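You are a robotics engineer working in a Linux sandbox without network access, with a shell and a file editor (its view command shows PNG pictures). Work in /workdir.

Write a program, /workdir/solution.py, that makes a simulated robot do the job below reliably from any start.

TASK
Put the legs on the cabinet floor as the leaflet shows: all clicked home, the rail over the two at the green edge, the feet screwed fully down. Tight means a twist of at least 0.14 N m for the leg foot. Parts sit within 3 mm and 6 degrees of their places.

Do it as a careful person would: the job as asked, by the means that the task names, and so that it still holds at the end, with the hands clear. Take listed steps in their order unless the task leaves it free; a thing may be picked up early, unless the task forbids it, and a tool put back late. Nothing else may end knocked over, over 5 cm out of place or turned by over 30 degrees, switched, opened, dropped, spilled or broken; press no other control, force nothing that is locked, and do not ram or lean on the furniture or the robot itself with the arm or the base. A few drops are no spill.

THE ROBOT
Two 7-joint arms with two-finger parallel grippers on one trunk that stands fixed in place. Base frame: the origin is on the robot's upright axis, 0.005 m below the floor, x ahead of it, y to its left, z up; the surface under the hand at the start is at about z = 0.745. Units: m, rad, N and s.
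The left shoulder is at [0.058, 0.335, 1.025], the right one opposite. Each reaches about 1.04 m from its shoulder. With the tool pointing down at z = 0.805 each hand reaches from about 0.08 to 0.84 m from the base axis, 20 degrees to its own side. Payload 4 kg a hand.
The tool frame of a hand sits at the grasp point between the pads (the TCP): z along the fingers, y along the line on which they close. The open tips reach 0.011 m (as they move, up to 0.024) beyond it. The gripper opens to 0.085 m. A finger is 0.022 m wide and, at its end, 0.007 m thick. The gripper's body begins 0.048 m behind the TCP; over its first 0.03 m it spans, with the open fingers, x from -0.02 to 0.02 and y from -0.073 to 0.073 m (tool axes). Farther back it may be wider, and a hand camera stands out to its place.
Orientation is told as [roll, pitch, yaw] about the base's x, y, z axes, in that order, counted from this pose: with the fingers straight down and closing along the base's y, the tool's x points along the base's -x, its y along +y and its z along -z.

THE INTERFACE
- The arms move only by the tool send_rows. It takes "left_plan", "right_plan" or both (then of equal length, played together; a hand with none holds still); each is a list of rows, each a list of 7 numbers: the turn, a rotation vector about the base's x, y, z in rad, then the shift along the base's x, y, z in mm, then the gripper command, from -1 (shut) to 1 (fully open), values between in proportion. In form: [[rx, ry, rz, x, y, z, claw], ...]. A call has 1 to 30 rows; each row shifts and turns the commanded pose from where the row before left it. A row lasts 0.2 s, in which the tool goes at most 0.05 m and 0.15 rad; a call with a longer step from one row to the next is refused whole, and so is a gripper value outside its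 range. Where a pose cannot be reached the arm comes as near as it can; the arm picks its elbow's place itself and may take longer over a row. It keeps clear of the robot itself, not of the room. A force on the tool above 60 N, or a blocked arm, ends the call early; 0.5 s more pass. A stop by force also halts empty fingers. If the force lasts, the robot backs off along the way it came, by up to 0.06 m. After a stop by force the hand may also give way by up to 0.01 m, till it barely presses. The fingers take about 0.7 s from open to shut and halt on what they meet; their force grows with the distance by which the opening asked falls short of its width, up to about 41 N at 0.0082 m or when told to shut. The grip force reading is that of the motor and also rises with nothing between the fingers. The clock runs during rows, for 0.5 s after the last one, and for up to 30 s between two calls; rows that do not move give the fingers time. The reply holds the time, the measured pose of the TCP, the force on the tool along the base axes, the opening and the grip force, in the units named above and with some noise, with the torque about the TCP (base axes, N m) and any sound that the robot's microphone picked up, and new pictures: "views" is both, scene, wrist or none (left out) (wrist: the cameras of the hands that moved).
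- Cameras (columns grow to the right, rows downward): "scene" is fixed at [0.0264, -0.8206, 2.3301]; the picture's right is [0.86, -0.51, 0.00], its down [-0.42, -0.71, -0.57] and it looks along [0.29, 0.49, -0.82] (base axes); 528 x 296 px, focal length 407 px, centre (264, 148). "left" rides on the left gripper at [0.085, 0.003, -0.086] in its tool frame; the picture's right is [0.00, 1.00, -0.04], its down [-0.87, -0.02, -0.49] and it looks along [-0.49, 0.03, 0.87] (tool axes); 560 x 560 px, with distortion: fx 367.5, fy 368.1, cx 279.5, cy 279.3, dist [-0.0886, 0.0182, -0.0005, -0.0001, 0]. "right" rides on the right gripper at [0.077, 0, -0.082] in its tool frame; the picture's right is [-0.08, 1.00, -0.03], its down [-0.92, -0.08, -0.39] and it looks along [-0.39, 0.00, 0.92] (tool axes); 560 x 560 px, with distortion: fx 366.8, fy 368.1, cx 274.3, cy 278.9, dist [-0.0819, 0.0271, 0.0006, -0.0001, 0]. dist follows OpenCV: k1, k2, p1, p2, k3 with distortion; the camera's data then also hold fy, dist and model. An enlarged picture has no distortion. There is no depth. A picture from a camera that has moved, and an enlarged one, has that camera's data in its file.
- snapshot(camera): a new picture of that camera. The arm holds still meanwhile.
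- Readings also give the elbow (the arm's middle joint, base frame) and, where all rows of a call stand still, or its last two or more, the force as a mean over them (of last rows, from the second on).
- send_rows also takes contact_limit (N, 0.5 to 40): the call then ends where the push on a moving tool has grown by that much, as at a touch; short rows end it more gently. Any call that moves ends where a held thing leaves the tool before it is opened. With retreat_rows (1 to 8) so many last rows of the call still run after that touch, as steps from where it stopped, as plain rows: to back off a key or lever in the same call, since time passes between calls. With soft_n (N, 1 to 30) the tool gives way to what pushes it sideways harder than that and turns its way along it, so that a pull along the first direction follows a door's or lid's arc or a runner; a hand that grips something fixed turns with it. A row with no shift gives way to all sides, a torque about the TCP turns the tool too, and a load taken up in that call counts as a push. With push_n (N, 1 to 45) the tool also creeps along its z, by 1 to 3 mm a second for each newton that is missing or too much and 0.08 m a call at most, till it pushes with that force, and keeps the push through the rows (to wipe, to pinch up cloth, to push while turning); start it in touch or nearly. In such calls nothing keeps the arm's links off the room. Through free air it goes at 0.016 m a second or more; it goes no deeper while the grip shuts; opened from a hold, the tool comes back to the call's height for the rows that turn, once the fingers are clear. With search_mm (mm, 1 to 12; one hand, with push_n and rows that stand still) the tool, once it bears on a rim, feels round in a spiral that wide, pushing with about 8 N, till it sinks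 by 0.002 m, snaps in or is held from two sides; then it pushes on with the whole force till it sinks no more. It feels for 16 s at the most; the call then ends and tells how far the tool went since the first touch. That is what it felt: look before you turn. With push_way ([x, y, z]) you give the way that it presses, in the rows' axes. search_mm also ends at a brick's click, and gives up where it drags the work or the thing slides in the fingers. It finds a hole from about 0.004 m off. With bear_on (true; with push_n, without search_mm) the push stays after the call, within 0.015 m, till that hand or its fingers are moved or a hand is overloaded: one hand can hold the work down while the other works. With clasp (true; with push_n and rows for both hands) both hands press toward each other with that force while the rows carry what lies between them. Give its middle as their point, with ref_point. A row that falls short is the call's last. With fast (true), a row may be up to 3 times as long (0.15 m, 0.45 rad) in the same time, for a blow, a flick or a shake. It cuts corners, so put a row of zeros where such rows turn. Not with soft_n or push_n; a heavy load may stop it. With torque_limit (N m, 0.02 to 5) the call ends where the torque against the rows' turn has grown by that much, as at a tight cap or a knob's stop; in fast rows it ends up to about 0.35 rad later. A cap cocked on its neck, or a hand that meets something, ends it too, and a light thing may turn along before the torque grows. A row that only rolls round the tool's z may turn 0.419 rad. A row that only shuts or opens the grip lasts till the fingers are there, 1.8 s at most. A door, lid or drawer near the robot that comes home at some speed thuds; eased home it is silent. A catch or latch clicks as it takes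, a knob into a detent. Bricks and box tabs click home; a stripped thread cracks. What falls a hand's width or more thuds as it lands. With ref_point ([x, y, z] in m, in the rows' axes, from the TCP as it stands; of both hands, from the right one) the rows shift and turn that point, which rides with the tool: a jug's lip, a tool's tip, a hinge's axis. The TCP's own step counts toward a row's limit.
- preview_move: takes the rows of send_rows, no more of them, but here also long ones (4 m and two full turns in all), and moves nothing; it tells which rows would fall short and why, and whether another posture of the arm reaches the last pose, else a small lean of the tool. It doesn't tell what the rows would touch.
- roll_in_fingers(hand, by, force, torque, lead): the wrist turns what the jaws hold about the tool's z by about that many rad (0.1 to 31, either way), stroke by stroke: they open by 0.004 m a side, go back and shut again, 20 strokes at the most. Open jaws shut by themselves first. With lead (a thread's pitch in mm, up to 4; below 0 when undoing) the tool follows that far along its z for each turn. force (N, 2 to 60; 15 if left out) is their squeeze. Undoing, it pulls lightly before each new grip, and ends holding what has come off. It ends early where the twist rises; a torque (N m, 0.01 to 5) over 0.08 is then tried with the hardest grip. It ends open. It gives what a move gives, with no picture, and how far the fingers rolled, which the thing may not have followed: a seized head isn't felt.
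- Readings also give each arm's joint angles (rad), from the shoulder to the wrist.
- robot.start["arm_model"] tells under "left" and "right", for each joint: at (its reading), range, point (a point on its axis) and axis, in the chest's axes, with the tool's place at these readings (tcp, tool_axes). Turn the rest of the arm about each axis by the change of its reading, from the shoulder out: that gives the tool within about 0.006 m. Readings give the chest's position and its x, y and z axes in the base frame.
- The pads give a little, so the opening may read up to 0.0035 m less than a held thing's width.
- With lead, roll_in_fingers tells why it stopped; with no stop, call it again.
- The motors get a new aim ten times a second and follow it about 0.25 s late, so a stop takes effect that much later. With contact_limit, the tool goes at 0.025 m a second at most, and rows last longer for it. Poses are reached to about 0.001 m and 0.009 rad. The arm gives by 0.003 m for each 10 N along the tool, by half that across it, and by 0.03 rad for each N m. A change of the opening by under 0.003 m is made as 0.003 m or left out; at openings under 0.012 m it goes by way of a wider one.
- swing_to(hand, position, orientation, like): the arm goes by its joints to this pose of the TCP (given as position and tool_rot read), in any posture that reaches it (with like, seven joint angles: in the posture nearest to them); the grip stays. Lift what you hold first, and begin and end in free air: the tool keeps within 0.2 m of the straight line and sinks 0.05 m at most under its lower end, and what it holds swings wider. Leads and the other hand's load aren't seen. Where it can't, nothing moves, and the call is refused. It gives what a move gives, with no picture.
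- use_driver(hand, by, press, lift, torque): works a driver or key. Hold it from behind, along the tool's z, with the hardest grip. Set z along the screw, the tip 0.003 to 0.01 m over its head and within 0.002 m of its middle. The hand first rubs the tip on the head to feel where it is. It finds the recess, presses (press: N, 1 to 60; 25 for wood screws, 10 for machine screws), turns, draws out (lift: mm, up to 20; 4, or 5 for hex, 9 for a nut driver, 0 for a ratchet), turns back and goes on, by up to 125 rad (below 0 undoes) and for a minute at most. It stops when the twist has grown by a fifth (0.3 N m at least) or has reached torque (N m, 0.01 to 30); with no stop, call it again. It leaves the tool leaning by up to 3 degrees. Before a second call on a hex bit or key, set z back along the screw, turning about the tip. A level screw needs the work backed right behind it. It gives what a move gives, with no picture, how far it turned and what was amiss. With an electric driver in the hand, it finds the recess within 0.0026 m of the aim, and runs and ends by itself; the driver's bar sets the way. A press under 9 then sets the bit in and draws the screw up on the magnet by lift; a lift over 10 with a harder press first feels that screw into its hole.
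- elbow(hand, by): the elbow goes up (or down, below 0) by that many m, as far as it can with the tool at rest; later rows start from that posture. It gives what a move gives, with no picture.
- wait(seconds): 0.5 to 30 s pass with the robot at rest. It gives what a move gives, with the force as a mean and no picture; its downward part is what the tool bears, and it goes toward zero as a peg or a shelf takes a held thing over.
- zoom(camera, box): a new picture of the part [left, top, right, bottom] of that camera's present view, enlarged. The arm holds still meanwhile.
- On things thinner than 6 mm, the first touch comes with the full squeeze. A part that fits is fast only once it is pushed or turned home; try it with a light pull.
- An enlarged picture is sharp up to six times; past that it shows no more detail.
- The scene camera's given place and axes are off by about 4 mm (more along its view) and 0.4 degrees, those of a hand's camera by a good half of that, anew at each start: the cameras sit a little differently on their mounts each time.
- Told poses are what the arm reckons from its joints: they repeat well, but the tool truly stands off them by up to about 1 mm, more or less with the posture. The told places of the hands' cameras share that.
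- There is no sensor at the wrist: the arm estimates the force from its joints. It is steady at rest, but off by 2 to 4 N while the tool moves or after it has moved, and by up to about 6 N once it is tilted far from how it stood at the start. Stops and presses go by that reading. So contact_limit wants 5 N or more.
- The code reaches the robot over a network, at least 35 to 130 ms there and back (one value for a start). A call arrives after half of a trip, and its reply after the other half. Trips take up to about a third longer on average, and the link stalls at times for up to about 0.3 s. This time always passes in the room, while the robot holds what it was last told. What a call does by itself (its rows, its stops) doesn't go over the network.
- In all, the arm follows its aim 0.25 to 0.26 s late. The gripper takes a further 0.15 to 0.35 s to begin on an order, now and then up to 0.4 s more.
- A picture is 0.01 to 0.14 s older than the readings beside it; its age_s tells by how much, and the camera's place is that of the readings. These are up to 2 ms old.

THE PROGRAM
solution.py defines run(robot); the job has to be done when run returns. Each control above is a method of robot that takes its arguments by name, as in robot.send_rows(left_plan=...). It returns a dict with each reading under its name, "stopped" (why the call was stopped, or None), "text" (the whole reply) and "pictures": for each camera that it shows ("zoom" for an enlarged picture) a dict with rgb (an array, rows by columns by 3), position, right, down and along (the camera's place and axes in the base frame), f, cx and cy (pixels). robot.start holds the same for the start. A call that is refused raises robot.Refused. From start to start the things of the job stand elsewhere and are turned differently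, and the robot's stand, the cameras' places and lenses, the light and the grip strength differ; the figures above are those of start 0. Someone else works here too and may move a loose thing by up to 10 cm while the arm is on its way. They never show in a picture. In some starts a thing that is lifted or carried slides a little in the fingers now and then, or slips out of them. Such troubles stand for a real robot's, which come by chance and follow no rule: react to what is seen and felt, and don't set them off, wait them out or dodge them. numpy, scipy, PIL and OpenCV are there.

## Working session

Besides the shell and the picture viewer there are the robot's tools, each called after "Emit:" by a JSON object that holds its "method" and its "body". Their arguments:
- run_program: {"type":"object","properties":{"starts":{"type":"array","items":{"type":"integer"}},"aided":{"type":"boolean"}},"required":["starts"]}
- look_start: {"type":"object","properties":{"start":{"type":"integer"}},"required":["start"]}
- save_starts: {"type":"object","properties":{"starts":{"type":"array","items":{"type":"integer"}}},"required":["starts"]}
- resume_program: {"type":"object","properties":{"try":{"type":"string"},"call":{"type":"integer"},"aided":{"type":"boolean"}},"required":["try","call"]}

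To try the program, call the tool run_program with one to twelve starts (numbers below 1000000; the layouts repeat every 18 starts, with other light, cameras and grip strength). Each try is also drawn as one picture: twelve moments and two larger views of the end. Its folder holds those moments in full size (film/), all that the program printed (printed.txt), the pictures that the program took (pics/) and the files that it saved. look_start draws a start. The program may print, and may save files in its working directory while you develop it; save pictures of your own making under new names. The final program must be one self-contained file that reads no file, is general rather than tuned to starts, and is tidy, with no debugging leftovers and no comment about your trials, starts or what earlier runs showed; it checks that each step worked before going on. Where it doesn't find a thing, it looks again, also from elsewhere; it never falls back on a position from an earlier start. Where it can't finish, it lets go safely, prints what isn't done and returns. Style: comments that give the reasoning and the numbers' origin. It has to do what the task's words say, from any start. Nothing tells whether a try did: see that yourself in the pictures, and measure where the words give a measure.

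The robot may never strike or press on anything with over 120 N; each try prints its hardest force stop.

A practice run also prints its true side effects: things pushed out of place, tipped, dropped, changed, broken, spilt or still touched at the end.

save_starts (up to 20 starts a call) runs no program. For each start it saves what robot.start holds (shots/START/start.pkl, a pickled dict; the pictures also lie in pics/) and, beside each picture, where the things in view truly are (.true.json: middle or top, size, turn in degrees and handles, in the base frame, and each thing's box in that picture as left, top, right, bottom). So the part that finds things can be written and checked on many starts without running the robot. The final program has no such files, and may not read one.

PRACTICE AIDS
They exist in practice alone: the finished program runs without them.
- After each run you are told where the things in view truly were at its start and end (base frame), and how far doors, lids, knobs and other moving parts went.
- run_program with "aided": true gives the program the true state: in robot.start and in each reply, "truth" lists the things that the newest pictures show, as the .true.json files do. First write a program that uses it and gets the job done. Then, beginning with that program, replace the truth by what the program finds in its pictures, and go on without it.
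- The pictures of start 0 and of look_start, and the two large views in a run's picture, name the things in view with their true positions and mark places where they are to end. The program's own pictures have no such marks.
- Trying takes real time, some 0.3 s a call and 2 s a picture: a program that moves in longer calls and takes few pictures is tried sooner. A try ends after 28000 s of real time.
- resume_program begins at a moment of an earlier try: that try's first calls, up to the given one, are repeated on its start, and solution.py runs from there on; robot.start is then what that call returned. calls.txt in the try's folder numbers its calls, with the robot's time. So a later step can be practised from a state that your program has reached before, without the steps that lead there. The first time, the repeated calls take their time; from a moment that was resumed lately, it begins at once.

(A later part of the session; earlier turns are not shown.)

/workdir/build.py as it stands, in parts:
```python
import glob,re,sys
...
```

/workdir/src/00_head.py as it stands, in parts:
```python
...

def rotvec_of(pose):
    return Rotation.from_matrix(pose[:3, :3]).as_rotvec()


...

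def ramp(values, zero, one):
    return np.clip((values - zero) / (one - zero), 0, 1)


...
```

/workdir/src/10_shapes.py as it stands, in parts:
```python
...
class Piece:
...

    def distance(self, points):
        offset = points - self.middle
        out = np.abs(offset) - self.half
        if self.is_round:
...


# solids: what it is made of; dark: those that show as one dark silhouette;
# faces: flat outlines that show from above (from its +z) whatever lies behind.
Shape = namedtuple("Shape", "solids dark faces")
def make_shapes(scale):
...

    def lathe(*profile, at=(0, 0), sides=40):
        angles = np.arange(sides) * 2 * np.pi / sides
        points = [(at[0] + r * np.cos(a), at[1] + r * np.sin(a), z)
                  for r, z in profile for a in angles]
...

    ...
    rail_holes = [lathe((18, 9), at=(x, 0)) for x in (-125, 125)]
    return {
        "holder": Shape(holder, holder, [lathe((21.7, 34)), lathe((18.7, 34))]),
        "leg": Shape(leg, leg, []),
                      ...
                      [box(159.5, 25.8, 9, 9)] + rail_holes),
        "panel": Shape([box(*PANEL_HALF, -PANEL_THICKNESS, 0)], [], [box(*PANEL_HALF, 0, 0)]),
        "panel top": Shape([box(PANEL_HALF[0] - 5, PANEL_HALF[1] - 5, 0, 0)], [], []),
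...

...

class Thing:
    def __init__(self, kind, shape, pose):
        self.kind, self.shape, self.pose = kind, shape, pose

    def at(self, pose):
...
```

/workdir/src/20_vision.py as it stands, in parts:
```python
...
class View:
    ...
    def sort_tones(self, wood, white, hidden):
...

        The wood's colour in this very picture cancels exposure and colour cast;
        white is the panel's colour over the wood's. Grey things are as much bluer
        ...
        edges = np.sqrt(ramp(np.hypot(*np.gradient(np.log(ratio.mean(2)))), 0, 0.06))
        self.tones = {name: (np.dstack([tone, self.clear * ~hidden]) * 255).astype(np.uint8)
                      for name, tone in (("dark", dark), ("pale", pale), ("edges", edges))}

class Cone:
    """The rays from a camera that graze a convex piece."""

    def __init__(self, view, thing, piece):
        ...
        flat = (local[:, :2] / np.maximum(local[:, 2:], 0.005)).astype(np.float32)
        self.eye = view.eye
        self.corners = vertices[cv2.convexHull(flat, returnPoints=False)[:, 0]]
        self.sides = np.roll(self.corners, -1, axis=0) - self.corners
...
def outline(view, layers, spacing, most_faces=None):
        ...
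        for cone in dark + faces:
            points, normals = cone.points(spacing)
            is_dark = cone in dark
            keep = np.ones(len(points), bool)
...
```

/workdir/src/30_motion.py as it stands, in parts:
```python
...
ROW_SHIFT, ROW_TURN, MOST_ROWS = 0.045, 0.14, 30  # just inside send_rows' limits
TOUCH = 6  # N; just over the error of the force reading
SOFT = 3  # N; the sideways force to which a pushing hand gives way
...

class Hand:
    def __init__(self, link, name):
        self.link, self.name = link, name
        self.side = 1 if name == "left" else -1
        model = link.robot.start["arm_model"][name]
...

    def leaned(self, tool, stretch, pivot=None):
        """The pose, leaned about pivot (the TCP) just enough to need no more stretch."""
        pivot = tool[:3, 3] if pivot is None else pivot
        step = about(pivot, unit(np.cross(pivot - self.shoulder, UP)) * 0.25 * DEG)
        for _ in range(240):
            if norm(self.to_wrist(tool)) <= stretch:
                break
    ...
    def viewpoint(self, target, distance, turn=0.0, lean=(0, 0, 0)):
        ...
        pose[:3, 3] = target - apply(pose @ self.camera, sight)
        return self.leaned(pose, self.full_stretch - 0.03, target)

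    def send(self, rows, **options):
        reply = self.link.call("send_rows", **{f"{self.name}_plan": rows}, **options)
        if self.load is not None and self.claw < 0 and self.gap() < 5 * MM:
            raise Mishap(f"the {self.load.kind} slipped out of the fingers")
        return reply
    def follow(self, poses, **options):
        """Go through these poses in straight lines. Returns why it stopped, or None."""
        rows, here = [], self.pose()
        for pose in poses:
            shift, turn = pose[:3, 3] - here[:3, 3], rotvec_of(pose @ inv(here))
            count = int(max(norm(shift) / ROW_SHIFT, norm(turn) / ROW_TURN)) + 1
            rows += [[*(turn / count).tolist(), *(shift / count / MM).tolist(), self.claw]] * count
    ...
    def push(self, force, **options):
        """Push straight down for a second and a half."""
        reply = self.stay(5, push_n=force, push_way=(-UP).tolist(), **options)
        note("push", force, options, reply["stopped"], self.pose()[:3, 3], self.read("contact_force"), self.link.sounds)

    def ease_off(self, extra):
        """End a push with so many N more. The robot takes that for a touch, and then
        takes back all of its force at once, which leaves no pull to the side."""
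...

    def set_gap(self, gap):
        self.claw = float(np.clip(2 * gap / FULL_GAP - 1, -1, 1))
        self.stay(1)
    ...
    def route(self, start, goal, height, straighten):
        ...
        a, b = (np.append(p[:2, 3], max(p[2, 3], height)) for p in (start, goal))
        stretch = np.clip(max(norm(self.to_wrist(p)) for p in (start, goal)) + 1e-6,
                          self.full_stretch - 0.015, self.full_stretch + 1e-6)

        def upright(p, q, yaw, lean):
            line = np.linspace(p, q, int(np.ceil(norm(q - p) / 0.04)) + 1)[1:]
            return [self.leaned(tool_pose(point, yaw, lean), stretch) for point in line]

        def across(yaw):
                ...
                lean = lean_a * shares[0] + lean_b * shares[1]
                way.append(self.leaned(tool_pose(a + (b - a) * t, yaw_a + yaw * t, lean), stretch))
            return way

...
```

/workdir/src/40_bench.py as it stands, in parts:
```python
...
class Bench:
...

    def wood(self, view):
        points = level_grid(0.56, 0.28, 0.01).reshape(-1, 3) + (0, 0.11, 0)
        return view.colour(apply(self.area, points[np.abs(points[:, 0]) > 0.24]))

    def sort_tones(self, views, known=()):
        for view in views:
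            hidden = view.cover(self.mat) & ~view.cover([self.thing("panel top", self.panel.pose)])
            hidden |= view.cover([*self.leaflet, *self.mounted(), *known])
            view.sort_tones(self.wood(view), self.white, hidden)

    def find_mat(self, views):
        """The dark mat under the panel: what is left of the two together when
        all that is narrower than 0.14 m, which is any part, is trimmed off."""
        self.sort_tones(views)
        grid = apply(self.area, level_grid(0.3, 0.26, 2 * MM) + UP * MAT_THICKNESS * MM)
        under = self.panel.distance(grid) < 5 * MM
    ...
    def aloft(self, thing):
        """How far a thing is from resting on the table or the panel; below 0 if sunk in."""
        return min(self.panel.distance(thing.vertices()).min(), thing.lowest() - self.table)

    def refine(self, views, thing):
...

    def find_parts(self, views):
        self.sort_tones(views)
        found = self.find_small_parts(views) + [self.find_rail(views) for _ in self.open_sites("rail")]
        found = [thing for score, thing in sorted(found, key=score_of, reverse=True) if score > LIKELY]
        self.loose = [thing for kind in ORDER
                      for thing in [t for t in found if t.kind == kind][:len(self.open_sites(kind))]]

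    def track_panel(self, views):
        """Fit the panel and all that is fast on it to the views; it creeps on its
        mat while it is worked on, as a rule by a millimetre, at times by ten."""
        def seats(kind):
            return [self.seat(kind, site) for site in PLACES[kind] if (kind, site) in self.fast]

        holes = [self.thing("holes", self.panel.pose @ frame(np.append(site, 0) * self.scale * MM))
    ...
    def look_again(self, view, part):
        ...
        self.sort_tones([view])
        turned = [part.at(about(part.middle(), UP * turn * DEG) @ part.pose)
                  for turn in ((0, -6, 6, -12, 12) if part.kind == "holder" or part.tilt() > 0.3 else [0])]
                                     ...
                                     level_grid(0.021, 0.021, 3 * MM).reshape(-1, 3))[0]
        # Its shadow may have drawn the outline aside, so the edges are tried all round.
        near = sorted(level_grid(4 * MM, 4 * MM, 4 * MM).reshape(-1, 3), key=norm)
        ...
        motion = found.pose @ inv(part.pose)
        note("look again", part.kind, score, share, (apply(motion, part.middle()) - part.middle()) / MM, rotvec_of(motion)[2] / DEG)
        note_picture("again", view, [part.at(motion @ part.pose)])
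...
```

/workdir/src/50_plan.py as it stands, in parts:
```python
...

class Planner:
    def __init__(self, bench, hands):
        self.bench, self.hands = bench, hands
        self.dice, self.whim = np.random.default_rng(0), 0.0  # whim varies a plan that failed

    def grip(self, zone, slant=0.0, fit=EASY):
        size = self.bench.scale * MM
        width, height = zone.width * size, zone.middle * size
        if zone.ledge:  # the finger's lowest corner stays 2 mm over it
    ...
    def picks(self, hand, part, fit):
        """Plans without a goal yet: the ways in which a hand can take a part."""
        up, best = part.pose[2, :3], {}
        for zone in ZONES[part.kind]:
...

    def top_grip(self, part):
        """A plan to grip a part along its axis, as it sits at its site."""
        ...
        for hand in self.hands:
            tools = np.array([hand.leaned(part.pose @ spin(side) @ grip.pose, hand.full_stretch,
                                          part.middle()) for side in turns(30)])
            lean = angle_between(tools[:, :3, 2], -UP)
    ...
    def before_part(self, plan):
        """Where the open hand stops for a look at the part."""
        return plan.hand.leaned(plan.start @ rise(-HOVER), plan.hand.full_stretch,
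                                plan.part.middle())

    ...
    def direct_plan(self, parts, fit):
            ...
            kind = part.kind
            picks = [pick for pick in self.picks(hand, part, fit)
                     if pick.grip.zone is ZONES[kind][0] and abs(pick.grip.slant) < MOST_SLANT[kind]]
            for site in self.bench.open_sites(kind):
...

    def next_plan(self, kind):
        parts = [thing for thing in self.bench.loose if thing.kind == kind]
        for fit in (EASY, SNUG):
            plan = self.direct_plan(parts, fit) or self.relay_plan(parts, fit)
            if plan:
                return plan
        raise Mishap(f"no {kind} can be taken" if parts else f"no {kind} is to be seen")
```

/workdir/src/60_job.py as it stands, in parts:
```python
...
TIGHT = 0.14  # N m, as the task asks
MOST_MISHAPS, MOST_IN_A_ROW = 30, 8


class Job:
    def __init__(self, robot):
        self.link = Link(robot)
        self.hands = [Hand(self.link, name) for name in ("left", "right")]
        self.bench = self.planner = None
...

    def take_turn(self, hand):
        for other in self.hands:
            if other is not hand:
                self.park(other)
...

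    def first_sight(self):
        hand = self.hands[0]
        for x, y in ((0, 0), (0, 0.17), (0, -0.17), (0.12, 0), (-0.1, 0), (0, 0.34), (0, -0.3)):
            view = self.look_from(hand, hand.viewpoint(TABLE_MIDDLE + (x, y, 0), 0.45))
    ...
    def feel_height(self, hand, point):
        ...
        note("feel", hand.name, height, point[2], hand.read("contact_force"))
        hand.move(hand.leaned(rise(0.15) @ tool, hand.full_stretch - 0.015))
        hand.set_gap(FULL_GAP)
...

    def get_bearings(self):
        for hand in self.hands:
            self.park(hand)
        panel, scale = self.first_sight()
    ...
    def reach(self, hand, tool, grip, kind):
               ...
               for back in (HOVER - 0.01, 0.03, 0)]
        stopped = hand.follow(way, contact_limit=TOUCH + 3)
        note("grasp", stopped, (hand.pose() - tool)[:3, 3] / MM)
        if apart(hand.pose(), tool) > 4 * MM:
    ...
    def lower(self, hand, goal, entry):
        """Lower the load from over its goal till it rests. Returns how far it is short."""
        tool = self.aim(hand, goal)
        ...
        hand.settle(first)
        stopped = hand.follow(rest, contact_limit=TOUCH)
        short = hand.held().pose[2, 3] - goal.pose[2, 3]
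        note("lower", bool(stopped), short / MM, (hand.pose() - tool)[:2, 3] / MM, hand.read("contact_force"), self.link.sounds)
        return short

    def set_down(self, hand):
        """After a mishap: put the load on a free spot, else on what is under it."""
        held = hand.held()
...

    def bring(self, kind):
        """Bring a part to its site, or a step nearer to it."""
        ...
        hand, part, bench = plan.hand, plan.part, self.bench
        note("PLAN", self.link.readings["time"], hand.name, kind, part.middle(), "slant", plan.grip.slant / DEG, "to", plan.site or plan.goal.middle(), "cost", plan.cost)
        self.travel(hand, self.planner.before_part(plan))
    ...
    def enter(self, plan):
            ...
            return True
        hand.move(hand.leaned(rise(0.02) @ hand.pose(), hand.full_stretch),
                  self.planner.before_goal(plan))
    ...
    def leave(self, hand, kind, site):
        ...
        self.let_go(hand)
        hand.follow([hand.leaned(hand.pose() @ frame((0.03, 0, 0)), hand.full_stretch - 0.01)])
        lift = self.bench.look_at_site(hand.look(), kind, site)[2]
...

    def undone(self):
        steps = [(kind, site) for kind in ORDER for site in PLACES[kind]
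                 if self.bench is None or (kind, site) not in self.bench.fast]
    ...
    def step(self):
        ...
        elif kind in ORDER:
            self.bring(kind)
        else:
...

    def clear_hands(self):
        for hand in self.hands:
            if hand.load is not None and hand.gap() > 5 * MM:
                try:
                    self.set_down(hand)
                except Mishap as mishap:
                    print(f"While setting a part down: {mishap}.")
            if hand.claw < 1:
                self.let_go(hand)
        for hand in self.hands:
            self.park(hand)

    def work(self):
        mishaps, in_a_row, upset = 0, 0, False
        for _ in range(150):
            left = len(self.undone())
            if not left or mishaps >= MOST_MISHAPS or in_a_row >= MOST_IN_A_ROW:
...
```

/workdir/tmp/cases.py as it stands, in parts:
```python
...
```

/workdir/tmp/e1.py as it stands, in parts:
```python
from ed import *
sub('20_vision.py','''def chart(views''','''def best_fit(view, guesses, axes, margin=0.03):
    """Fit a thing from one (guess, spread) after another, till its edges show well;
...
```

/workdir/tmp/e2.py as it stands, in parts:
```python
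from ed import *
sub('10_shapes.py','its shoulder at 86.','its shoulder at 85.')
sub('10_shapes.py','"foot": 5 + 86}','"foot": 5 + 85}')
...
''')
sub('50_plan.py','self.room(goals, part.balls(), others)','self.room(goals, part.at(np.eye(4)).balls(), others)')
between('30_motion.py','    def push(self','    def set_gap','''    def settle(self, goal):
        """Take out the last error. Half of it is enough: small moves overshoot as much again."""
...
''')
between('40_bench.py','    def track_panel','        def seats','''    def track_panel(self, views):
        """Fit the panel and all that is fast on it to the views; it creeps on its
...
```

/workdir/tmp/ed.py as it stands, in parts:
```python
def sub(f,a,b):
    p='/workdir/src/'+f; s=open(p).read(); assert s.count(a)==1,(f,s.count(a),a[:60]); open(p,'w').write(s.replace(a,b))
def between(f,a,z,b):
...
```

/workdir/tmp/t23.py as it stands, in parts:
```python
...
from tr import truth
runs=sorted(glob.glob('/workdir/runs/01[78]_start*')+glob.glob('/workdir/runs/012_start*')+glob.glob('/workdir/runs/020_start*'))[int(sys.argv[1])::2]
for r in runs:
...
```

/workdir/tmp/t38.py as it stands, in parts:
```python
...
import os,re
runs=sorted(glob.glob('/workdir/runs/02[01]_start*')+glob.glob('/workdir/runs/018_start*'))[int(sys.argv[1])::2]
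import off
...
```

```bash
cd /workdir/tmp && cat > e.py <<'E'
from ed import *
sub('10_shapes.py','''    return {
        "holder": Shape''','''    panel = [box(*PANEL_HALF, -PANEL_THICKNESS, 0)]
    return {
        "holder": Shape''')
sub('10_shapes.py','''Shape([box(*PANEL_HALF, -PANEL_THICKNESS, 0)], [], [box(*PANEL_HALF, 0, 0)]),''','''Shape(panel, [], [box(*PANEL_HALF, 0, 0)] + panel),''')
sub('10_shapes.py','# faces: flat outlines that show','# faces: outlines that show')
sub('20_vision.py','''        self.eye = view.eye
        self.corners''','''        self.eye, self.kind = view.eye, thing.kind
        self.corners''')
sub('20_vision.py','''            points, normals = cone.points(spacing)
''','''            # Thinned, the panel's long edges do not outvote the holes and parts on it.
            points, normals = cone.points(max(spacing, 0.01 * (cone.kind == "panel")))
''')
between('20_vision.py','    def sort_tones(self','        The wood','''    def sort_tones(self, wood, white, hidden, dark_ground):
        """Make maps of what is "dark" plastic, of what is "pale" and of "edges", each
        with a mask that leaves out the gripper and the hidden pixels; the first also
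        leaves out the dark ground.

''')
between('20_vision.py','        self.tones = {name:','\n\nclass Cone','''        mask = self.clear * ~hidden
        maps = {"dark": (dark, mask * ~dark_ground), "pale": (pale, mask), "edges": (edges, mask)}
        self.tones = {name: np.uint8(np.dstack(pair) * 255) for name, pair in maps.items()}
''')
between('40_bench.py','    def sort_tones(self','    def find_mat','''    def sort_tones(self, views, known=()):
        top = [self.thing("panel top", self.panel.pose)]
        for view in views:
            view.sort_tones(self.wood(view), self.white,
                            hidden=view.cover([*self.leaflet, *self.mounted(), *known]),
                            dark_ground=view.cover(self.mat) & ~view.cover(top))

''')
sub('40_bench.py','''        for view in views:
            view.sort_tones(self.wood(view), self.white, view.cover(self.leaflet))
        found = self.panel''','''        self.sort_tones(views)
        found = self.panel''')
sub('40_bench.py','''        return min(self.panel.distance(thing.vertices()).min(), thing.lowest() - self.table)
''','''        points = np.maximum(thing.vertices(), (-np.inf, -np.inf, self.panel.middle()[2]))
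        return min(self.panel.distance(points).min(), thing.lowest() - self.table)
''')
sub('30_motion.py','''TOUCH = 6 ''','''LOADED_SHIFT = 0.021  # half speed: a part that slips out keeps the hand's speed, and rolls
TOUCH = 6 ''')
sub('30_motion.py','''        rows, here = [], self.pose()
''','''        rows, here = [], self.pose()
        stride = ROW_SHIFT if self.load is None else LOADED_SHIFT
''')
sub('30_motion.py','norm(shift) / ROW_SHIFT','norm(shift) / stride')
between('50_plan.py','    def next_plan(self',None,'''    def next_plan(self, kind):
        parts = [thing for thing in self.bench.loose if thing.kind == kind]
        if not parts:
            raise Mishap(f"no {kind} is to be seen")
        for fit in (EASY, SNUG):
            plan = self.direct_plan(parts, fit) or self.relay_plan(parts, fit)
            if plan:
                return plan
        in_the_way = [thing for thing in self.bench.loose if thing.kind != kind
                      and min(part.distance(thing.vertices()).min() for part in parts) < 0.03]
        plan = self.relay_plan(in_the_way, SNUG)
        if not plan:
            raise Mishap(f"no {kind} can be taken")
        return plan

''')
E
python3 e.py; cat > t39.py <<'E'
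from cases import *
for run,n in (('021_start31',surveys('021_start31')[-1]),('021_start36',70),('021_start31',surveys('021_start31')[-4]),('021_start35',61),('021_start34',61),('021_start34',24))[int(sys.argv[1])::2]:
    views,b=load(run,n); b.find_panel(views); b.find_leaflet(views); b.find_placed(views); b.find_parts(views)
    print(run,n,b.panel.pose[:2,3],*[f'{t.kind[0]}{np.round(t.middle(), 3)}T{t.tilt() / DEG:.0f}' for t in b.loose],b.placed-b.fast)
    from t32 import show
    P=Planner(b,mkhands(int(run[9:])))
    try: p=P.next_plan([k for k in ORDER if b.open_sites(k)][0]); print('    ',p.part.kind,show(p))
    except Mishap as m: print('    ',m)
E
(python3 t39.py 0 & python3 t39.py 1; wait)
```

```text
021_start31 65 [ 0.541 -0.144] f[ 0.562 -0.482  0.766]T0 f[ 0.377 -0.503  0.766]T0 f[ 0.433 -0.431  0.766]T0 f[ 0.861 -0.413  0.766]T0 set()
     no rail is to be seen
021_start31 59 [ 0.541 -0.144] f[ 0.562 -0.482  0.766]T0 f[ 0.378 -0.503  0.766]T0 f[ 0.433 -0.431  0.766]T0 f[ 0.861 -0.413  0.766]T0 set()
     no rail is to be seen
021_start34 61 [ 0.572 -0.023] r[ 0.565 -0.325  0.794]T0 f[ 0.722 -0.34   0.764]T0 f[0.377 0.394 0.764]T0 set()
     rail right zone0 slant 0 lean 0/0 (0, -90) T0 cost -11.4
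021_start36 70 [0.551 0.15 ] f[ 0.559 -0.203  0.762]T0 f[0.365 0.442 0.762]T0 f[0.571 0.199 0.781]T179 set()
     foot left zone0 slant 7 lean 7/8 (-125, -90) T0 cost -14.6
021_start35 61 [ 0.597 -0.043] r[ 0.538 -0.315  0.748]T0 f[0.622 0.368 0.755]T0 f[0.565 0.21  0.755]T0 f[ 0.568 -0.402  0.755]T0 f[ 0.533 -0.257  0.761]T66 set()
     foot right zone0 slant 30 lean 37/30 [ 0.815 -0.303  0.755] T0 cost 3.3
021_start34 24 [ 0.572 -0.023] h[0.418 0.275 0.764]T0 l[ 0.833 -0.354  0.768]T86 l[ 0.817 -0.214  0.768]T86 l[0.716 0.239 0.768]T86 l[0.741 0.403 0.768]T86 r[ 0.602 -0.464  0.757]T0 f[ 0.571 -0.33   0.764]T0 f[ 0.722 -0.341  0.764]T0 f[ 0.65  -0.268  0.764]T0 f[0.377 0.394 0.764]T0 {('holder', (125, -90))}
     holder right zone0 slant 7 lean 8/8 (-125, -90) T0 cost -12.4
```

```bash
cd /workdir/tmp && cat > t40.py <<'E'
from cases import *
import off
views,b=load('021_start31',59); b.find_panel(views); b.find_leaflet(views); b.sort_tones(views)
t=truth_near('021_start31',59,(0.401,-0.351),'rail'); print(t and (t['centre'],t['yaw'],t['tilt']))
grid=b.grid(3*MM); e=chart(views,grid+UP*9*MM,'edges'); p=chart(views,grid+UP*9*MM,'pale')
g2=grid.copy(); g2[...,2]=b.table; e2=chart(views,g2+UP*12*MM,'edges')
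rail=b.thing('rail',spin(-7*DEG)).set_on(np.array([0.401,-0.351,b.table+0.003]))
vs=best_views(views,rail.middle(),6); print(b.refine(vs,rail)[0])
top=np.hstack([np.dstack([np.uint8(np.clip(x,0,1)*255)]*3) for x in (e,p,e2)]); top=cv2.resize(top,(1200,680))
bot=np.hstack([full(v,[rail],300) for v in vs[:4]])
cv2.imwrite('a.png',np.vstack([top,bot]))
E
python3 t40.py
```

```text
([0.401, -0.351, 0.762], -7.0, 148)
0.5472326258843113
```

View /workdir/tmp/a.png

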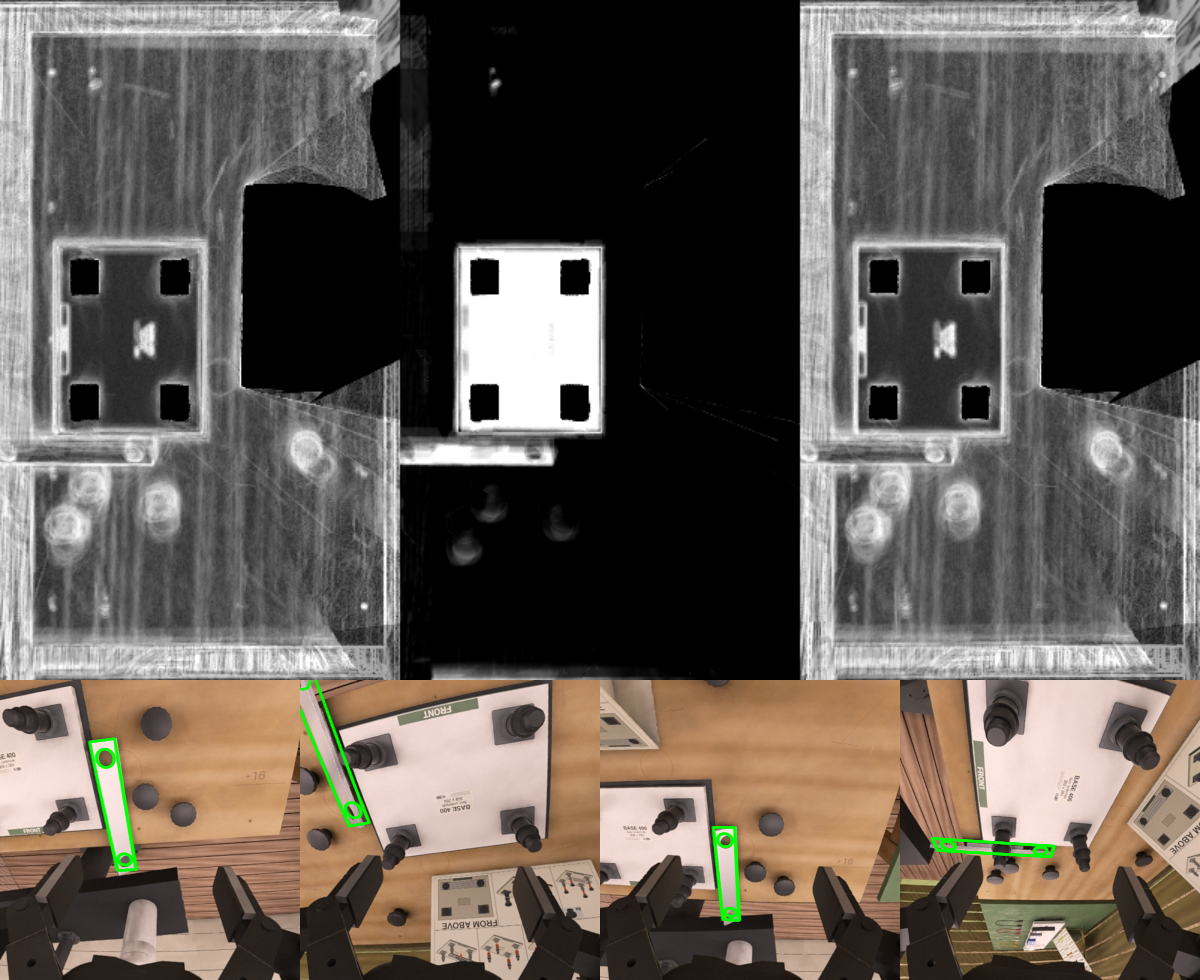

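```bash
cd /workdir/tmp && cat > t41.py <<'E'
from off import *
import os
runs=sorted(glob.glob('/workdir/runs/02[01]_start*')+glob.glob('/workdir/runs/01[78]_start*'))
out=[]
for r in runs:
    run=os.path.basename(r); views,_=load(run,1); b=load(run,6)[-1]; L=b.leaflet[0]; s=L.shape.solids[0].half[0]/0.21
    x,y=np.meshgrid(np.linspace(-.21,.21,420)*s,np.linspace(.3,0,300)*s); g=apply(L.pose,np.dstack([x,y,0*x]))
    def q(v):
        p=v.project(g[::10,::10]); a=abs(np.cross(p[1:,:-1]-p[:-1,:-1],p[:-1,1:]-p[:-1,:-1])); m=sample(v.clear,p)[:-1,:-1]
        return m.mean()**3*np.sqrt(np.median(a))
    v=max(views,key=q); im=sample(v.rgb,v.project(g))[:,:,::-1].astype(float); im=np.uint8(np.clip(im/np.percentile(im,80,axis=(0,1))*235,0,255))
    out.append((int(run[9:]),im))
pickle.dump(out,open('leaf.pkl','wb'))
G=[cv2.GaussianBlur(cv2.cvtColor(i,cv2.COLOR_BGR2GRAY),(0,0),2).astype(np.float32) for _,i in out]
res=[]
for (s,im),g in zip(out,G):
    try: c,W=cv2.findTransformECC(G[0],g,np.eye(3,dtype=np.float32),cv2.MOTION_HOMOGRAPHY,(3,200,1e-5),None,9)
    except cv2.error: c=0
    res.append((round(c,2),s))
print(sorted(res))
order=np.argsort([c for c,_ in res]); pick=list(order[:7])+list(order[-2:])
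mosaic([cv2.putText(cv2.resize(out[i][1],(500,357)),str(out[i][0]),(5,350),0,0.8,(0,0,255),2) for i in pick],3)
E
python3 t41.py 2>&1 | tail -3
```

```text
/workdir/tmp/t41.py:9: DeprecationWarning: Arrays of 2-dimensional vectors are deprecated. Use arrays of 3-dimensional vectors instead. (deprecated in NumPy 2.0)
  p=v.project(g[::10,::10]); a=abs(np.cross(p[1:,:-1]-p[:-1,:-1],p[:-1,1:]-p[:-1,:-1])); m=sample(v.clear,p)[:-1,:-1]
[(0, 17), (0.5, 36), (0.52, 11), (0.55, 9), (0.57, 19), (0.58, 5), (0.58, 7), (0.58, 25), (0.59, 8), (0.59, 10), (0.6, 12), (0.6, 20), (0.6, 26), (0.61, 23), (0.64, 27), (0.66, 33), (0.66, 37), (0.74, 14), (0.75, 15), (0.76, 16), (0.77, 30), (0.81, 24), (0.81, 34), (0.81, 35), (0.82, 32), (0.83, 31), (0.84, 21), (0.85, 4), (0.85, 22), (0.86, 28), (0.87, 18), (0.91, 6), (0.93, 29), (1.0, 13)]
```

View /workdir/tmp/a.png

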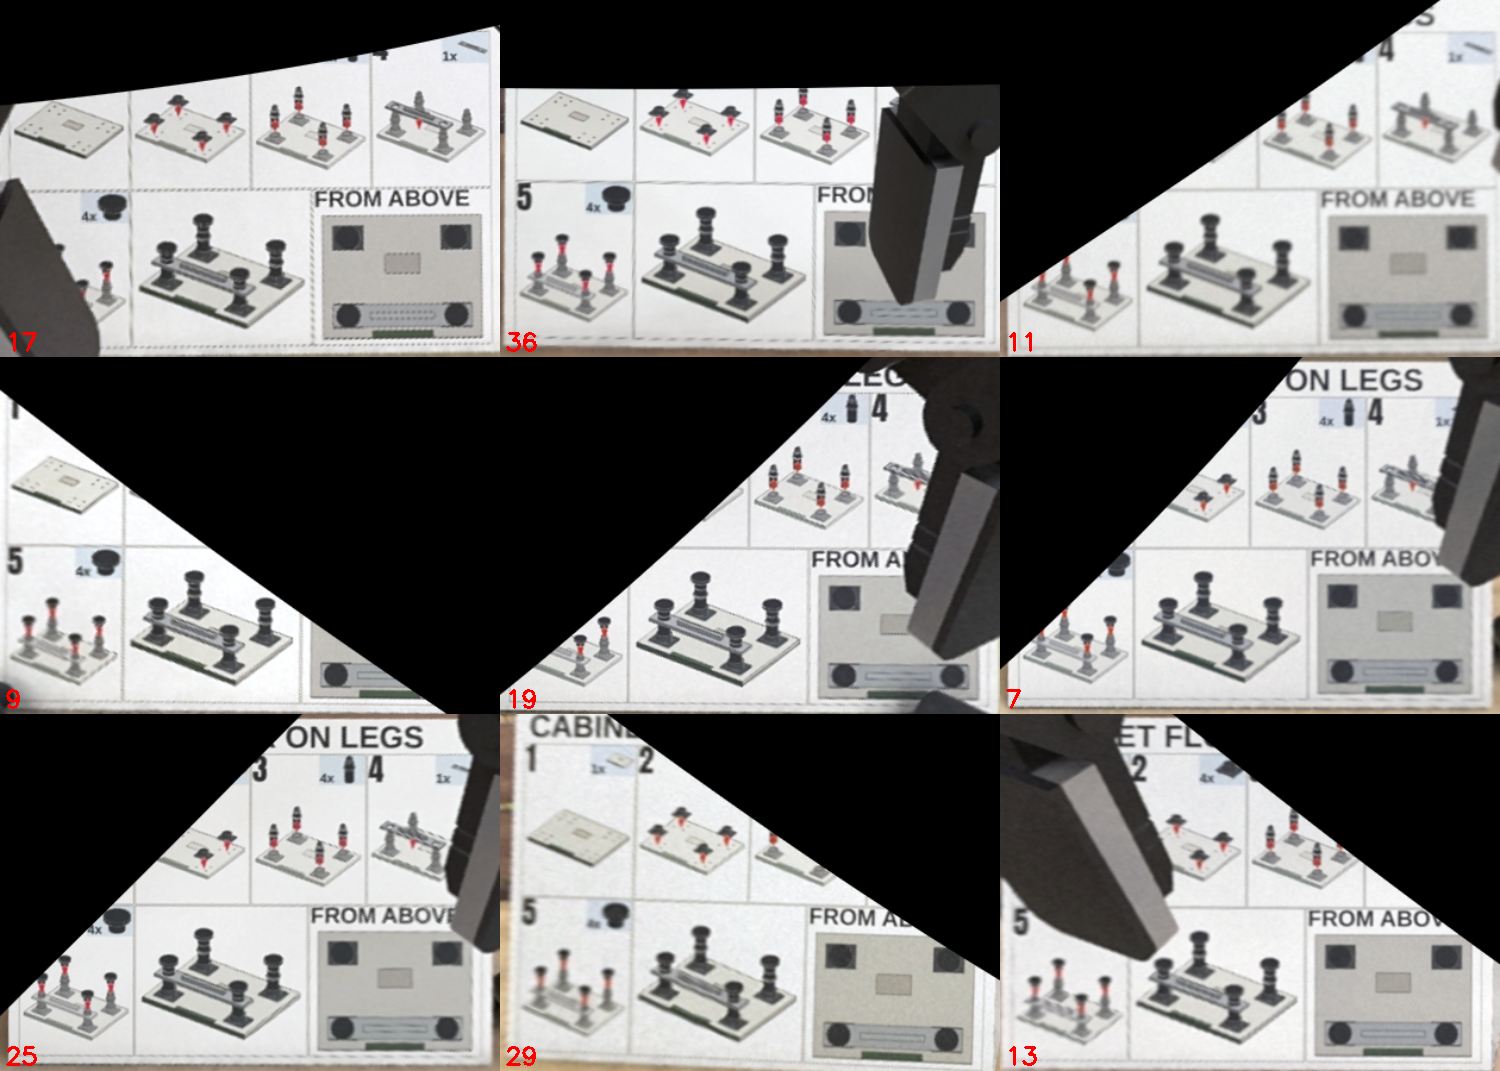

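```bash
cd /workdir && grep -h '\] screw' runs/021_start3[02]/log.txt | sed -E 's/  +/ /g' | cut -c1-330 | head -8; echo; grep -h '\] screw' runs/02[01]_start*/log.txt | sed -E 's/^\[[0-9]+\] screw //; s/ -?[0-9.]+ \[.*//; s/[0-9.]+/#/g' | sort | uniq -c; grep -h 'TOP' runs/02[01]_start*/log.txt | awk '{print $4,$NF}' | sort -k1,1 -k2,2n | awk '{if($1!=k){if(k)print k,n,lo,hi;k=$1;lo=$2;n=0};hi=$2;n++}END{print k,n,lo,hi}'
```

```text
[614] screw None 15.9 [0.6617 0.1547 0.8793] [-0.29 -0.16 0.15] []
[615] screw the twist at the wrist rose to the torque asked for 4.3 [0.6617 0.1546 0.8791] [0.01 0.01 0.04] []
[616] screw the twist at the wrist rose to the torque asked for 0.017 [0.6614 0.1548 0.8795] [ 0.09 -0.02 0.25] []
[645] screw None 15.5 [ 0.6513 -0.087 0.8789] [-0.32 -0.15 0.02] []
[646] screw the twist at the wrist rose to the torque asked for 4.9 [ 0.6506 -0.0884 0.8786] [-0.31 -0.06 0.11] []
[647] screw the twist at the wrist rose to the torque asked for 0.035 [ 0.6506 -0.0883 0.879 ] [-0.36 -0.22 0.05] []
[675] screw None 16.1 [0.487 0.1632 0.8769] [0.03 0.16 0.18] []
[676] screw the twist at the wrist rose to the torque asked for 4.3 [0.4874 0.162 0.8767] [ 0.05 -0.02 0.2 ] []

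     44 None
     90 the twist at the wrist rose to the torque asked for
foot 36 -0.787 0.913
in 15 one one
rail 12 -0.6304 0.8654
```

```bash
cd /workdir && grep -n '.\{101,\}' src/[0-8]*.py | grep -v ' note' | cut -c1-170; cat > tmp/lint.py <<'E'
import ast,sys,re
src=open('/workdir/solution.py').read(); T=ast.parse(src)
for f in ast.walk(T):
    if isinstance(f,ast.FunctionDef):
        st={n.id for n in ast.walk(f) if isinstance(n,ast.Name) and isinstance(n.ctx,ast.Store)}|{a.arg for a in f.args.args}
        ld={n.id for n in ast.walk(f) if isinstance(n,ast.Name) and isinstance(n.ctx,ast.Load)}
        u=st-ld-{'_','self'}
        if u: print('unused in',f.name,u)
names=[n.name for n in ast.walk(T) if isinstance(n,(ast.FunctionDef,ast.ClassDef))]+[t.id for n in T.body if isinstance(n,ast.Assign) for x in n.targets for t in ast.walk(x) if isinstance(t,ast.Name)]+[n.attr for n in ast.walk(T) if isinstance(n,ast.Attribute) and isinstance(n.ctx,ast.Store)]
for n in set(names):
    if len(re.findall(r'\b'+n+r'\b',src))<2: print('never used',n)
import builtins
known=set(names)|set(dir(builtins))|{n.id for n in ast.walk(T) if isinstance(n,ast.Name) and isinstance(n.ctx,ast.Store)}|{n.arg for n in ast.walk(T) if isinstance(n,ast.arg)}|{(a.asname or a.name) for n in ast.walk(T) if isinstance(n,(ast.Import,ast.ImportFrom)) for a in n.names}|{n.name for n in ast.walk(T) if isinstance(n,ast.ExceptHandler)}
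print('unknown',{n.id for n in ast.walk(T) if isinstance(n,ast.Name)}-known)
print('long',[i+1 for i,l in enumerate(src.splitlines()) if len(l)>100])
E
python3 build.py final && python3 tmp/lint.py
```

```text
src/10_shapes.py:120:            result[near] = np.min([piece.distance(own[near]) for piece in self.shape.solids], axis=0)
src/30_motion.py:187:        stopped = self.follow([rise(-depth * MM) @ self.pose() for depth in range(1, 16)], contact_limit=extra)
src/40_bench.py:213:        found = self.find_small_parts(views) + [self.find_rail(views) for _ in self.open_sites("rail")]
src/40_bench.py:214:        found = [thing for score, thing in sorted(found, key=score_of, reverse=True) if score > LIKELY]
src/40_bench.py:216:                      for thing in [t for t in found if t.kind == kind][:len(self.open_sites(kind))]]
src/40_bench.py:269:                if share > FOUND + 0.12 and norm(shift[:2]) < 3 * MM:  # an empty socket has edges too
src/40_bench.py:274:        return [t for t in things if but is None or t.kind != but.kind or apart(t.pose, but.pose) > 0.025]
src/40_bench.py:281:                  for turn in ((0, -6, 6, -12, 12) if part.kind == "holder" or part.tilt() > 0.3 else [0])]
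src/50_plan.py:74:                     else np.arctan2(up[1], up[0]) * (abs(up[2]) < 0.9) + turns(15 if abs(up[2]) > 0.9 else 4))
src/50_plan.py:82:                if part.kind == "leg" and 0 < slant < 40:  # end on to the camera, its lean is hidden
src/50_plan.py:90:                    plan = Plan(costs[i], hand, part, grip._replace(pose=spin(side) @ grip.pose), tools[i])
src/50_plan.py:91:                    best[zone, slant, side] = min(plan, best.get((zone, slant, side), plan), key=cost_of)
src/50_plan.py:149:                    plans[i] = picks[i]._replace(cost=costs[i, j], goal=part.at(goals[j]), site=site)
src/50_plan.py:168:        return plan.hand.leaned(rise(lift) @ plan.goal.pose @ plan.grip.pose, plan.hand.full_stretch)
src/50_plan.py:177:                     if pick.grip.zone is ZONES[kind][0] and abs(pick.grip.slant) < MOST_SLANT[kind]]
src/50_plan.py:193:        room = np.min([np.ones(len(spots))] + [t.distance(spots + UP * 0.04) for t in others], axis=0)
src/50_plan.py:209:        rests = {(0, 0)} | {rest[1:] for rest in RESTS[0] + RESTS[1] + TIPPING if rest[0] == part.kind}
src/60_job.py:186:        first, *rest = (hand.leaned(rise(lift) @ tool, hand.full_stretch, goal.pose[:3, 3] + UP * lift)
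1821 lines
unused in push {'reply'}
unused in ease_off {'stopped'}
unused in look_again {'score'}
unused in reach {'stopped'}
unused in lower {'stopped'}
never used run
unknown set()
long [231, 817, 1068, 1069, 1071, 1121, 1126, 1133, 1228, 1236, 1244, 1245, 1303, 1322, 1331, 1347, 1363, 1586]
```

```bash
cd /workdir && cp -r src tmp/src_before_tidy && cd tmp && cat > e.py <<'E'
from ed import *
# ---- head
sub('00_head.py','''def rotvec_of(pose):''','''def rotvec_of(pose):''')
sub('00_head.py','''def ramp(values, zero, one):
''','''def ramp(values, zero, one):
    """A soft threshold: 0 up to zero, 1 from one on."""
''')
# ---- shapes
f='10_shapes.py'
sub(f,'''            result[near] = np.min([piece.distance(own[near]) for piece in self.shape.solids], axis=0)''',
'''            result[near] = np.min([p.distance(own[near]) for p in self.shape.solids], axis=0)''')
sub(f,'''class Thing:
''','''class Thing:
    """A shape at a pose."""

''')
sub(f,'''    def distance(self, points):
        own =''','''    def distance(self, points):
        """From each point to the thing; below 0 inside it."""
        own =''')
sub(f,'''    def lathe(*profile, at=(0, 0), sides=40):
''','''    def lathe(*profile, at=(0, 0), sides=40):
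        """A round piece, from pairs of radius and height."""
''')
# ---- motion
f='30_motion.py'
between(f,'    def leaned(self','        pivot = tool','''    def leaned(self, tool, pivot=None, spare=0.0):
        """The pose, leaned about pivot (the TCP) just enough for the arm to reach it
        with some stretch to spare."""
''')
sub(f,'if norm(self.to_wrist(tool)) <= stretch:','if norm(self.to_wrist(tool)) <= self.full_stretch - spare:')
sub(f,'return self.leaned(pose, self.full_stretch - 0.03, target)','return self.leaned(pose, target, spare=0.03)')
between(f,'        stretch = np.clip(max(','\n        def upright','''        stretch = max(norm(self.to_wrist(end)) for end in (start, goal))
        spare = np.clip(self.full_stretch - stretch, 0, 0.015) - 1e-6
''')
sub(f,'self.leaned(tool_pose(point, yaw, lean), stretch)','self.leaned(tool_pose(point, yaw, lean), spare=spare)')
sub(f,'''                way.append(self.leaned(tool_pose(a + (b - a) * t, yaw_a + yaw * t, lean), stretch))
''','''                tool = tool_pose(a + (b - a) * t, yaw_a + yaw * t, lean)
                way.append(self.leaned(tool, spare=spare))
''')
between(f,'        reply = self.stay(5','\n    def ease_off','''        self.stay(5, push_n=force, push_way=(-UP).tolist(), **options)
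        note("push", force, options, self.pose()[:3, 3], self.read("contact_force"), self.link.sounds)
''')
between(f,'        stopped = self.follow([rise(-depth','\n    def set_gap','''        self.follow([rise(-depth * MM) @ self.pose() for depth in range(1, 16)],
                    contact_limit=extra)
        note("ease", extra, self.pose()[:3, 3], self.read("contact_force"), self.link.sounds)
''')
sub(f,'''class Hand:
''','''class Hand:
    """One arm, with its gripper and its camera."""

''')
sub(f,'''    def send(self, rows, **options):
''','''    def send(self, rows, **options):
        """Send rows. No part is gripped where it is under 12 mm wide, so fingers that
        have closed further are empty."""
''')
# ---- bench
f='40_bench.py'
between(f,'    def find_parts(self','    def track_panel','''    def find_parts(self, views):
        """Of each kind, keep the best finds, as many as are still to be placed."""
        self.sort_tones(views)
        found = self.find_small_parts(views)
        if self.open_sites("rail"):
            found.append(self.find_rail(views))
        found.sort(key=score_of, reverse=True)
        self.loose = []
        for kind in ORDER:
            parts = [thing for score, thing in found if score > LIKELY and thing.kind == kind]
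            self.loose += parts[:len(self.open_sites(kind))]

''')
sub(f,'''        """Fit the panel and all that is fast on it to the views; it creeps on its
        mat while it is worked on, as a rule by a millimetre, at times by ten."""''','''        """Fit the panel and all that is fast on it to the views, as it is light and may
        creep on its mat. The shortest shift that explains the pictures is taken."""''')
sub(f,'''                if share > FOUND + 0.12 and norm(shift[:2]) < 3 * MM:  # an empty socket has edges too
''','''                # More than the usual share is asked, as an empty site has edges too.
                if share > FOUND + 0.12 and norm(shift[:2]) < 3 * MM:
''')
sub(f,'''        return [t for t in things if but is None or t.kind != but.kind or apart(t.pose, but.pose) > 0.025]
''','''        return [thing for thing in things
                if but is None or thing.kind != but.kind or apart(thing.pose, but.pose) > 0.025]
''')
between(f,'        turned = [part.at(about','        # Its shadow','''        shows_turn = part.kind == "holder" or part.tilt() > 0.3
        turned = [part.at(about(part.middle(), UP * turn * DEG) @ part.pose)
                  for turn in ((0, -6, 6, -12, 12) if shows_turn else [0])]
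        shifts = level_grid(0.021, 0.021, 3 * MM).reshape(-1, 3)
        _, found = match_outline([view], turned, 4 * MM, shifts)[0]
''')
sub(f,'part.kind, score, share,','part.kind, share,')
sub(f,'''    def wood(self, view):
''','''    def wood(self, view):
        """The table's colour in a view, from both sides of the panel."""
''')
# ---- plan
f='50_plan.py'
sub(f,'''class Planner:
''','''class Planner:
    """Chooses the hand, the part, the grip and the way, by least cost."""

''')
sub(f,'''    def grip(self, zone, slant=0.0, fit=EASY):
''','''    def grip(self, zone, slant=0.0, fit=EASY):
        """A grip that closes along the part's y."""
''')
between(f,'        up, best = part.pose','    def top_grip','''        up, plans = part.pose[2, :3], []
        # A lying part is reached within a narrow arc only, so its sides are tried closely.
        all_round = turns(15) if abs(up[2]) > 0.9 else np.arctan2(up[1], up[0]) + turns(4)
        for zone, slant in itertools.product(ZONES[part.kind], np.arange(-172.5, 181, 7.5)):
            if not zone.slants[0] <= abs(slant) <= zone.slants[1]:
                continue
            grip = self.grip(zone, slant * DEG, fit)
            sides = np.array(zone.sides) * DEG if zone.sides else all_round
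            poses = np.array([spin(side) @ grip.pose for side in sides])
            tools = part.pose @ poses
            costs = hand.strain(tools) + self.whim * self.dice.random(len(tools))
            costs[tools[:, 2, 2] > -0.4] = np.inf  # too flat to pass over the table
            if part.kind == "leg" and 0 < slant < 40:
                costs += 2  # end on to the camera, its lean in the fingers is hidden
            able = np.flatnonzero(np.isfinite(costs))
            if not len(able):
                continue
            costs[able] += self.crowding(tools[able], grip, fit, part)
            if part.kind in ROUND:  # once held, it is all one from which side it was taken
                plans.append(Plan(costs.min(), hand, part, grip, tools[costs.argmin()]))
            else:
                plans += [Plan(costs[i], hand, part, grip._replace(pose=poses[i]), tools[i])
                          for i in able]
        return [plan for plan in plans if np.isfinite(plan.cost)]

''')
sub(f,'''hand.leaned(part.pose @ spin(side) @ grip.pose, hand.full_stretch,
                                          part.middle()) for side in turns(30)])''','''hand.leaned(part.pose @ spin(side) @ grip.pose, part.middle())
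                              for side in turns(30)])''')
sub(f,'''                    plans[i] = picks[i]._replace(cost=costs[i, j], goal=part.at(goals[j]), site=site)
''','''                    goal = part.at(goals[j])
                    plans[i] = picks[i]._replace(cost=costs[i, j], goal=goal, site=site)
''')
sub(f,'''plan.hand.leaned(plan.start @ rise(-HOVER), plan.hand.full_stretch,
                                plan.part.middle())''','plan.hand.leaned(plan.start @ rise(-HOVER), plan.part.middle())')
sub(f,'@ plan.grip.pose, plan.hand.full_stretch)','@ plan.grip.pose)')
sub(f,'''            picks = [pick for pick in self.picks(hand, part, fit)
                     if pick.grip.zone is ZONES[kind][0] and abs(pick.grip.slant) < MOST_SLANT[kind]]''',
'''            picks = [p for p in self.picks(hand, part, fit)
                     if p.grip.zone is ZONES[kind][0] and abs(p.grip.slant) < MOST_SLANT[kind]]''')
sub(f,'''        room = np.min([np.ones(len(spots))] + [t.distance(spots + UP * 0.04) for t in others], axis=0)
''','''        gaps = [thing.distance(spots + UP * 0.04) for thing in others]
        room = np.min([np.ones(len(spots)), *gaps], axis=0)
''')
sub(f,'''        rests = {(0, 0)} | {rest[1:] for rest in RESTS[0] + RESTS[1] + TIPPING if rest[0] == part.kind}
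''','''        rests = {(tilt, turn) for kind, tilt, turn in RESTS[0] + RESTS[1] + TIPPING
                 if kind == part.kind or tilt == 0}
''')
sub(f,'''    def next_plan(self, kind):
''','''    def next_plan(self, kind):
        """Straight to a site if that can be; else by a stop; else clear the way first."""
''')
# ---- job
f='60_job.py'
import re
p='/workdir/src/'+f; s=open(p).read()
s=s.replace(', hand.full_stretch - 0.015)',', spare=0.015)').replace(', hand.full_stretch - 0.01)',', spare=0.01)').replace(', hand.full_stretch)',')').replace(' hand.full_stretch,','')
open(p,'w').write(s)
sub(f,'''class Job:
''','''class Job:
    """The steps of the work, their checks, and the way back from a mishap."""

''')
sub(f,'''        stopped = hand.follow(way, contact_limit=TOUCH + 3)
        note("grasp", stopped,''','''        hand.follow(way, contact_limit=TOUCH + 3)
        note("grasp",''')
sub(f,''' till it rests. Returns how far it is short."""''',''' till it rests."""''')
between(f,'        stopped = hand.follow(rest','\n    def set_down','''        hand.follow(rest, contact_limit=TOUCH)
        note("lower", (hand.pose() - tool)[:3, 3] / MM, hand.read("contact_force"), self.link.sounds)
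''')
between(f,'    def bring(self','        note("PLAN"','''    def bring(self, plan):
        """Bring a part to its site, or a step nearer to it."""
        hand, part, kind, bench = plan.hand, plan.part, plan.part.kind, self.bench
''')
sub(f,'self.bring(kind)','self.bring(self.planner.next_plan(kind))')
sub(f,'''        hand.move(hand.leaned(rise(0.02) @ hand.pose()),
                  self.planner.before_goal(plan))''','''        hand.move(hand.leaned(rise(0.02) @ hand.pose()), self.planner.before_goal(plan))''')
sub(f,'''    def take_turn(self, hand):
''','''    def take_turn(self, hand):
        """Only one hand is over the table at a time."""
''')
sub(f,'''    def first_sight(self):
''','''    def first_sight(self):
        """Look about till the panel's holes show. Returns its rough pose and scale."""
''')
sub(f,'''    def get_bearings(self):
''','''    def get_bearings(self):
        """Calibrate on the panel, then survey the table."""
''')
sub(f,'''    def undone(self):
''','''    # The course of the work

    def undone(self):
''')
between(f,'    def clear_hands(self','    def work','''    def clear_hands(self):
        """Put down, let go and park. Each is tried even if the one before fails."""
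        holding = [hand for hand in self.hands if hand.load is not None and hand.gap() > 5 * MM]
        narrowed = [hand for hand in self.hands if hand.claw < 1]
        for action, hands in ((self.set_down, holding), (self.let_go, narrowed),
                              (self.park, self.hands)):
            for hand in hands:
                try:
                    action(hand)
                except Mishap as mishap:
                    print(f"While clearing the {hand.name} hand: {mishap}.")

''')
sub(f,'''        for _ in range(150):
''','''        for _ in range(MOST_STEPS):
''')
sub(f,'''MOST_MISHAPS, MOST_IN_A_ROW = 30, 8
''','''# When to give up: the job has some 25 steps if nothing goes wrong.
MOST_STEPS, MOST_MISHAPS, MOST_IN_A_ROW = 150, 30, 8
''')
sub(f,'''            except Mishap as mishap:
                print(f"Looking''','''            except (Mishap, ValueError, cv2.error) as mishap:  # the last two: a fit broke down
                print(f"Looking''')
E
python3 e.py && cd .. && grep -n full_stretch src/[4-6]*.py; python3 build.py final && python3 tmp/lint.py; cd tmp; (python3 t6.py 0 12 15 > o1.txt 2>&1 & python3 t6.py 9 17 4 > o2.txt 2>&1; wait); cat o1.txt o2.txt | cut -c1-260
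```

```text
1854 lines
never used run
unknown set()
long []
0 Lh0/0 Lh8/8 Lh0/0 Lh0/0 Ll15/15 Ll34/52 Rl42/45 Ll6/4>rest86 Rl27/60 Rr0/0 Lf8/8 Rf8/8 Lf8/8 Lf15/15 t10
12 Lh0/0 Lh8/8 Rh8/8 Rh8/8 Ll26/60 Rl27/60 Ll12/75>rest0 Ll0/0 Rl19/19>rest86 Ll28/60 Rr0/0 Lf8/8 Rf0/0 Lf8/8 Lf15/15 t10
15 Rh8/8 Lh0/0 Lh8/8 Rh0/0 Ll41/45 Rl26/60 Ll34/52 Rl24/4>rest86! Ll26/60 Rr0/0 Rf0/0 Lf0/0 Lf8/8 Rf15/15 t10
9 Lh0/0 Rh8/8 Rh0/0 Lh0/0 Rl0/0 Ll34/52 Rl4/4>rest86 Ll41/45 Ll12/12>rest86 Ll22/68 Rr8/8 Lf0/0 Rf0/0 Lf8/8 Rf23/23 t11
17 Rh0/0 Lh8/8 Lh8/8 Lh8/8 Rl23/23 Rl26/60 Ll22/68 Rl27/12>rest86! Ll26/60 Rr0/0 Rf0/0 Lf8/8 Rf0/0 Lf0/0 t10
4 Rh0/0 Rh8/8 Lh0/0 Lh8/8 Ll41/45 Rl26/60 Ll22/68 Rl4/4>rest86 Ll41/45 Rr0/0 Rf0/0 Rf0/0 Lf0/0 Rf8/8 t9
```

```bash
cd /workdir && python3 build.py && tail -3 solution.py | cut -c1-80
```

```text
1965 lines
        except Exception: pass
        open('log.txt', 'w').write('\n'.join(_log) + '\n')
        builtins.print('; '.join(l[:150].replace('Looking again, because ', '') 
```

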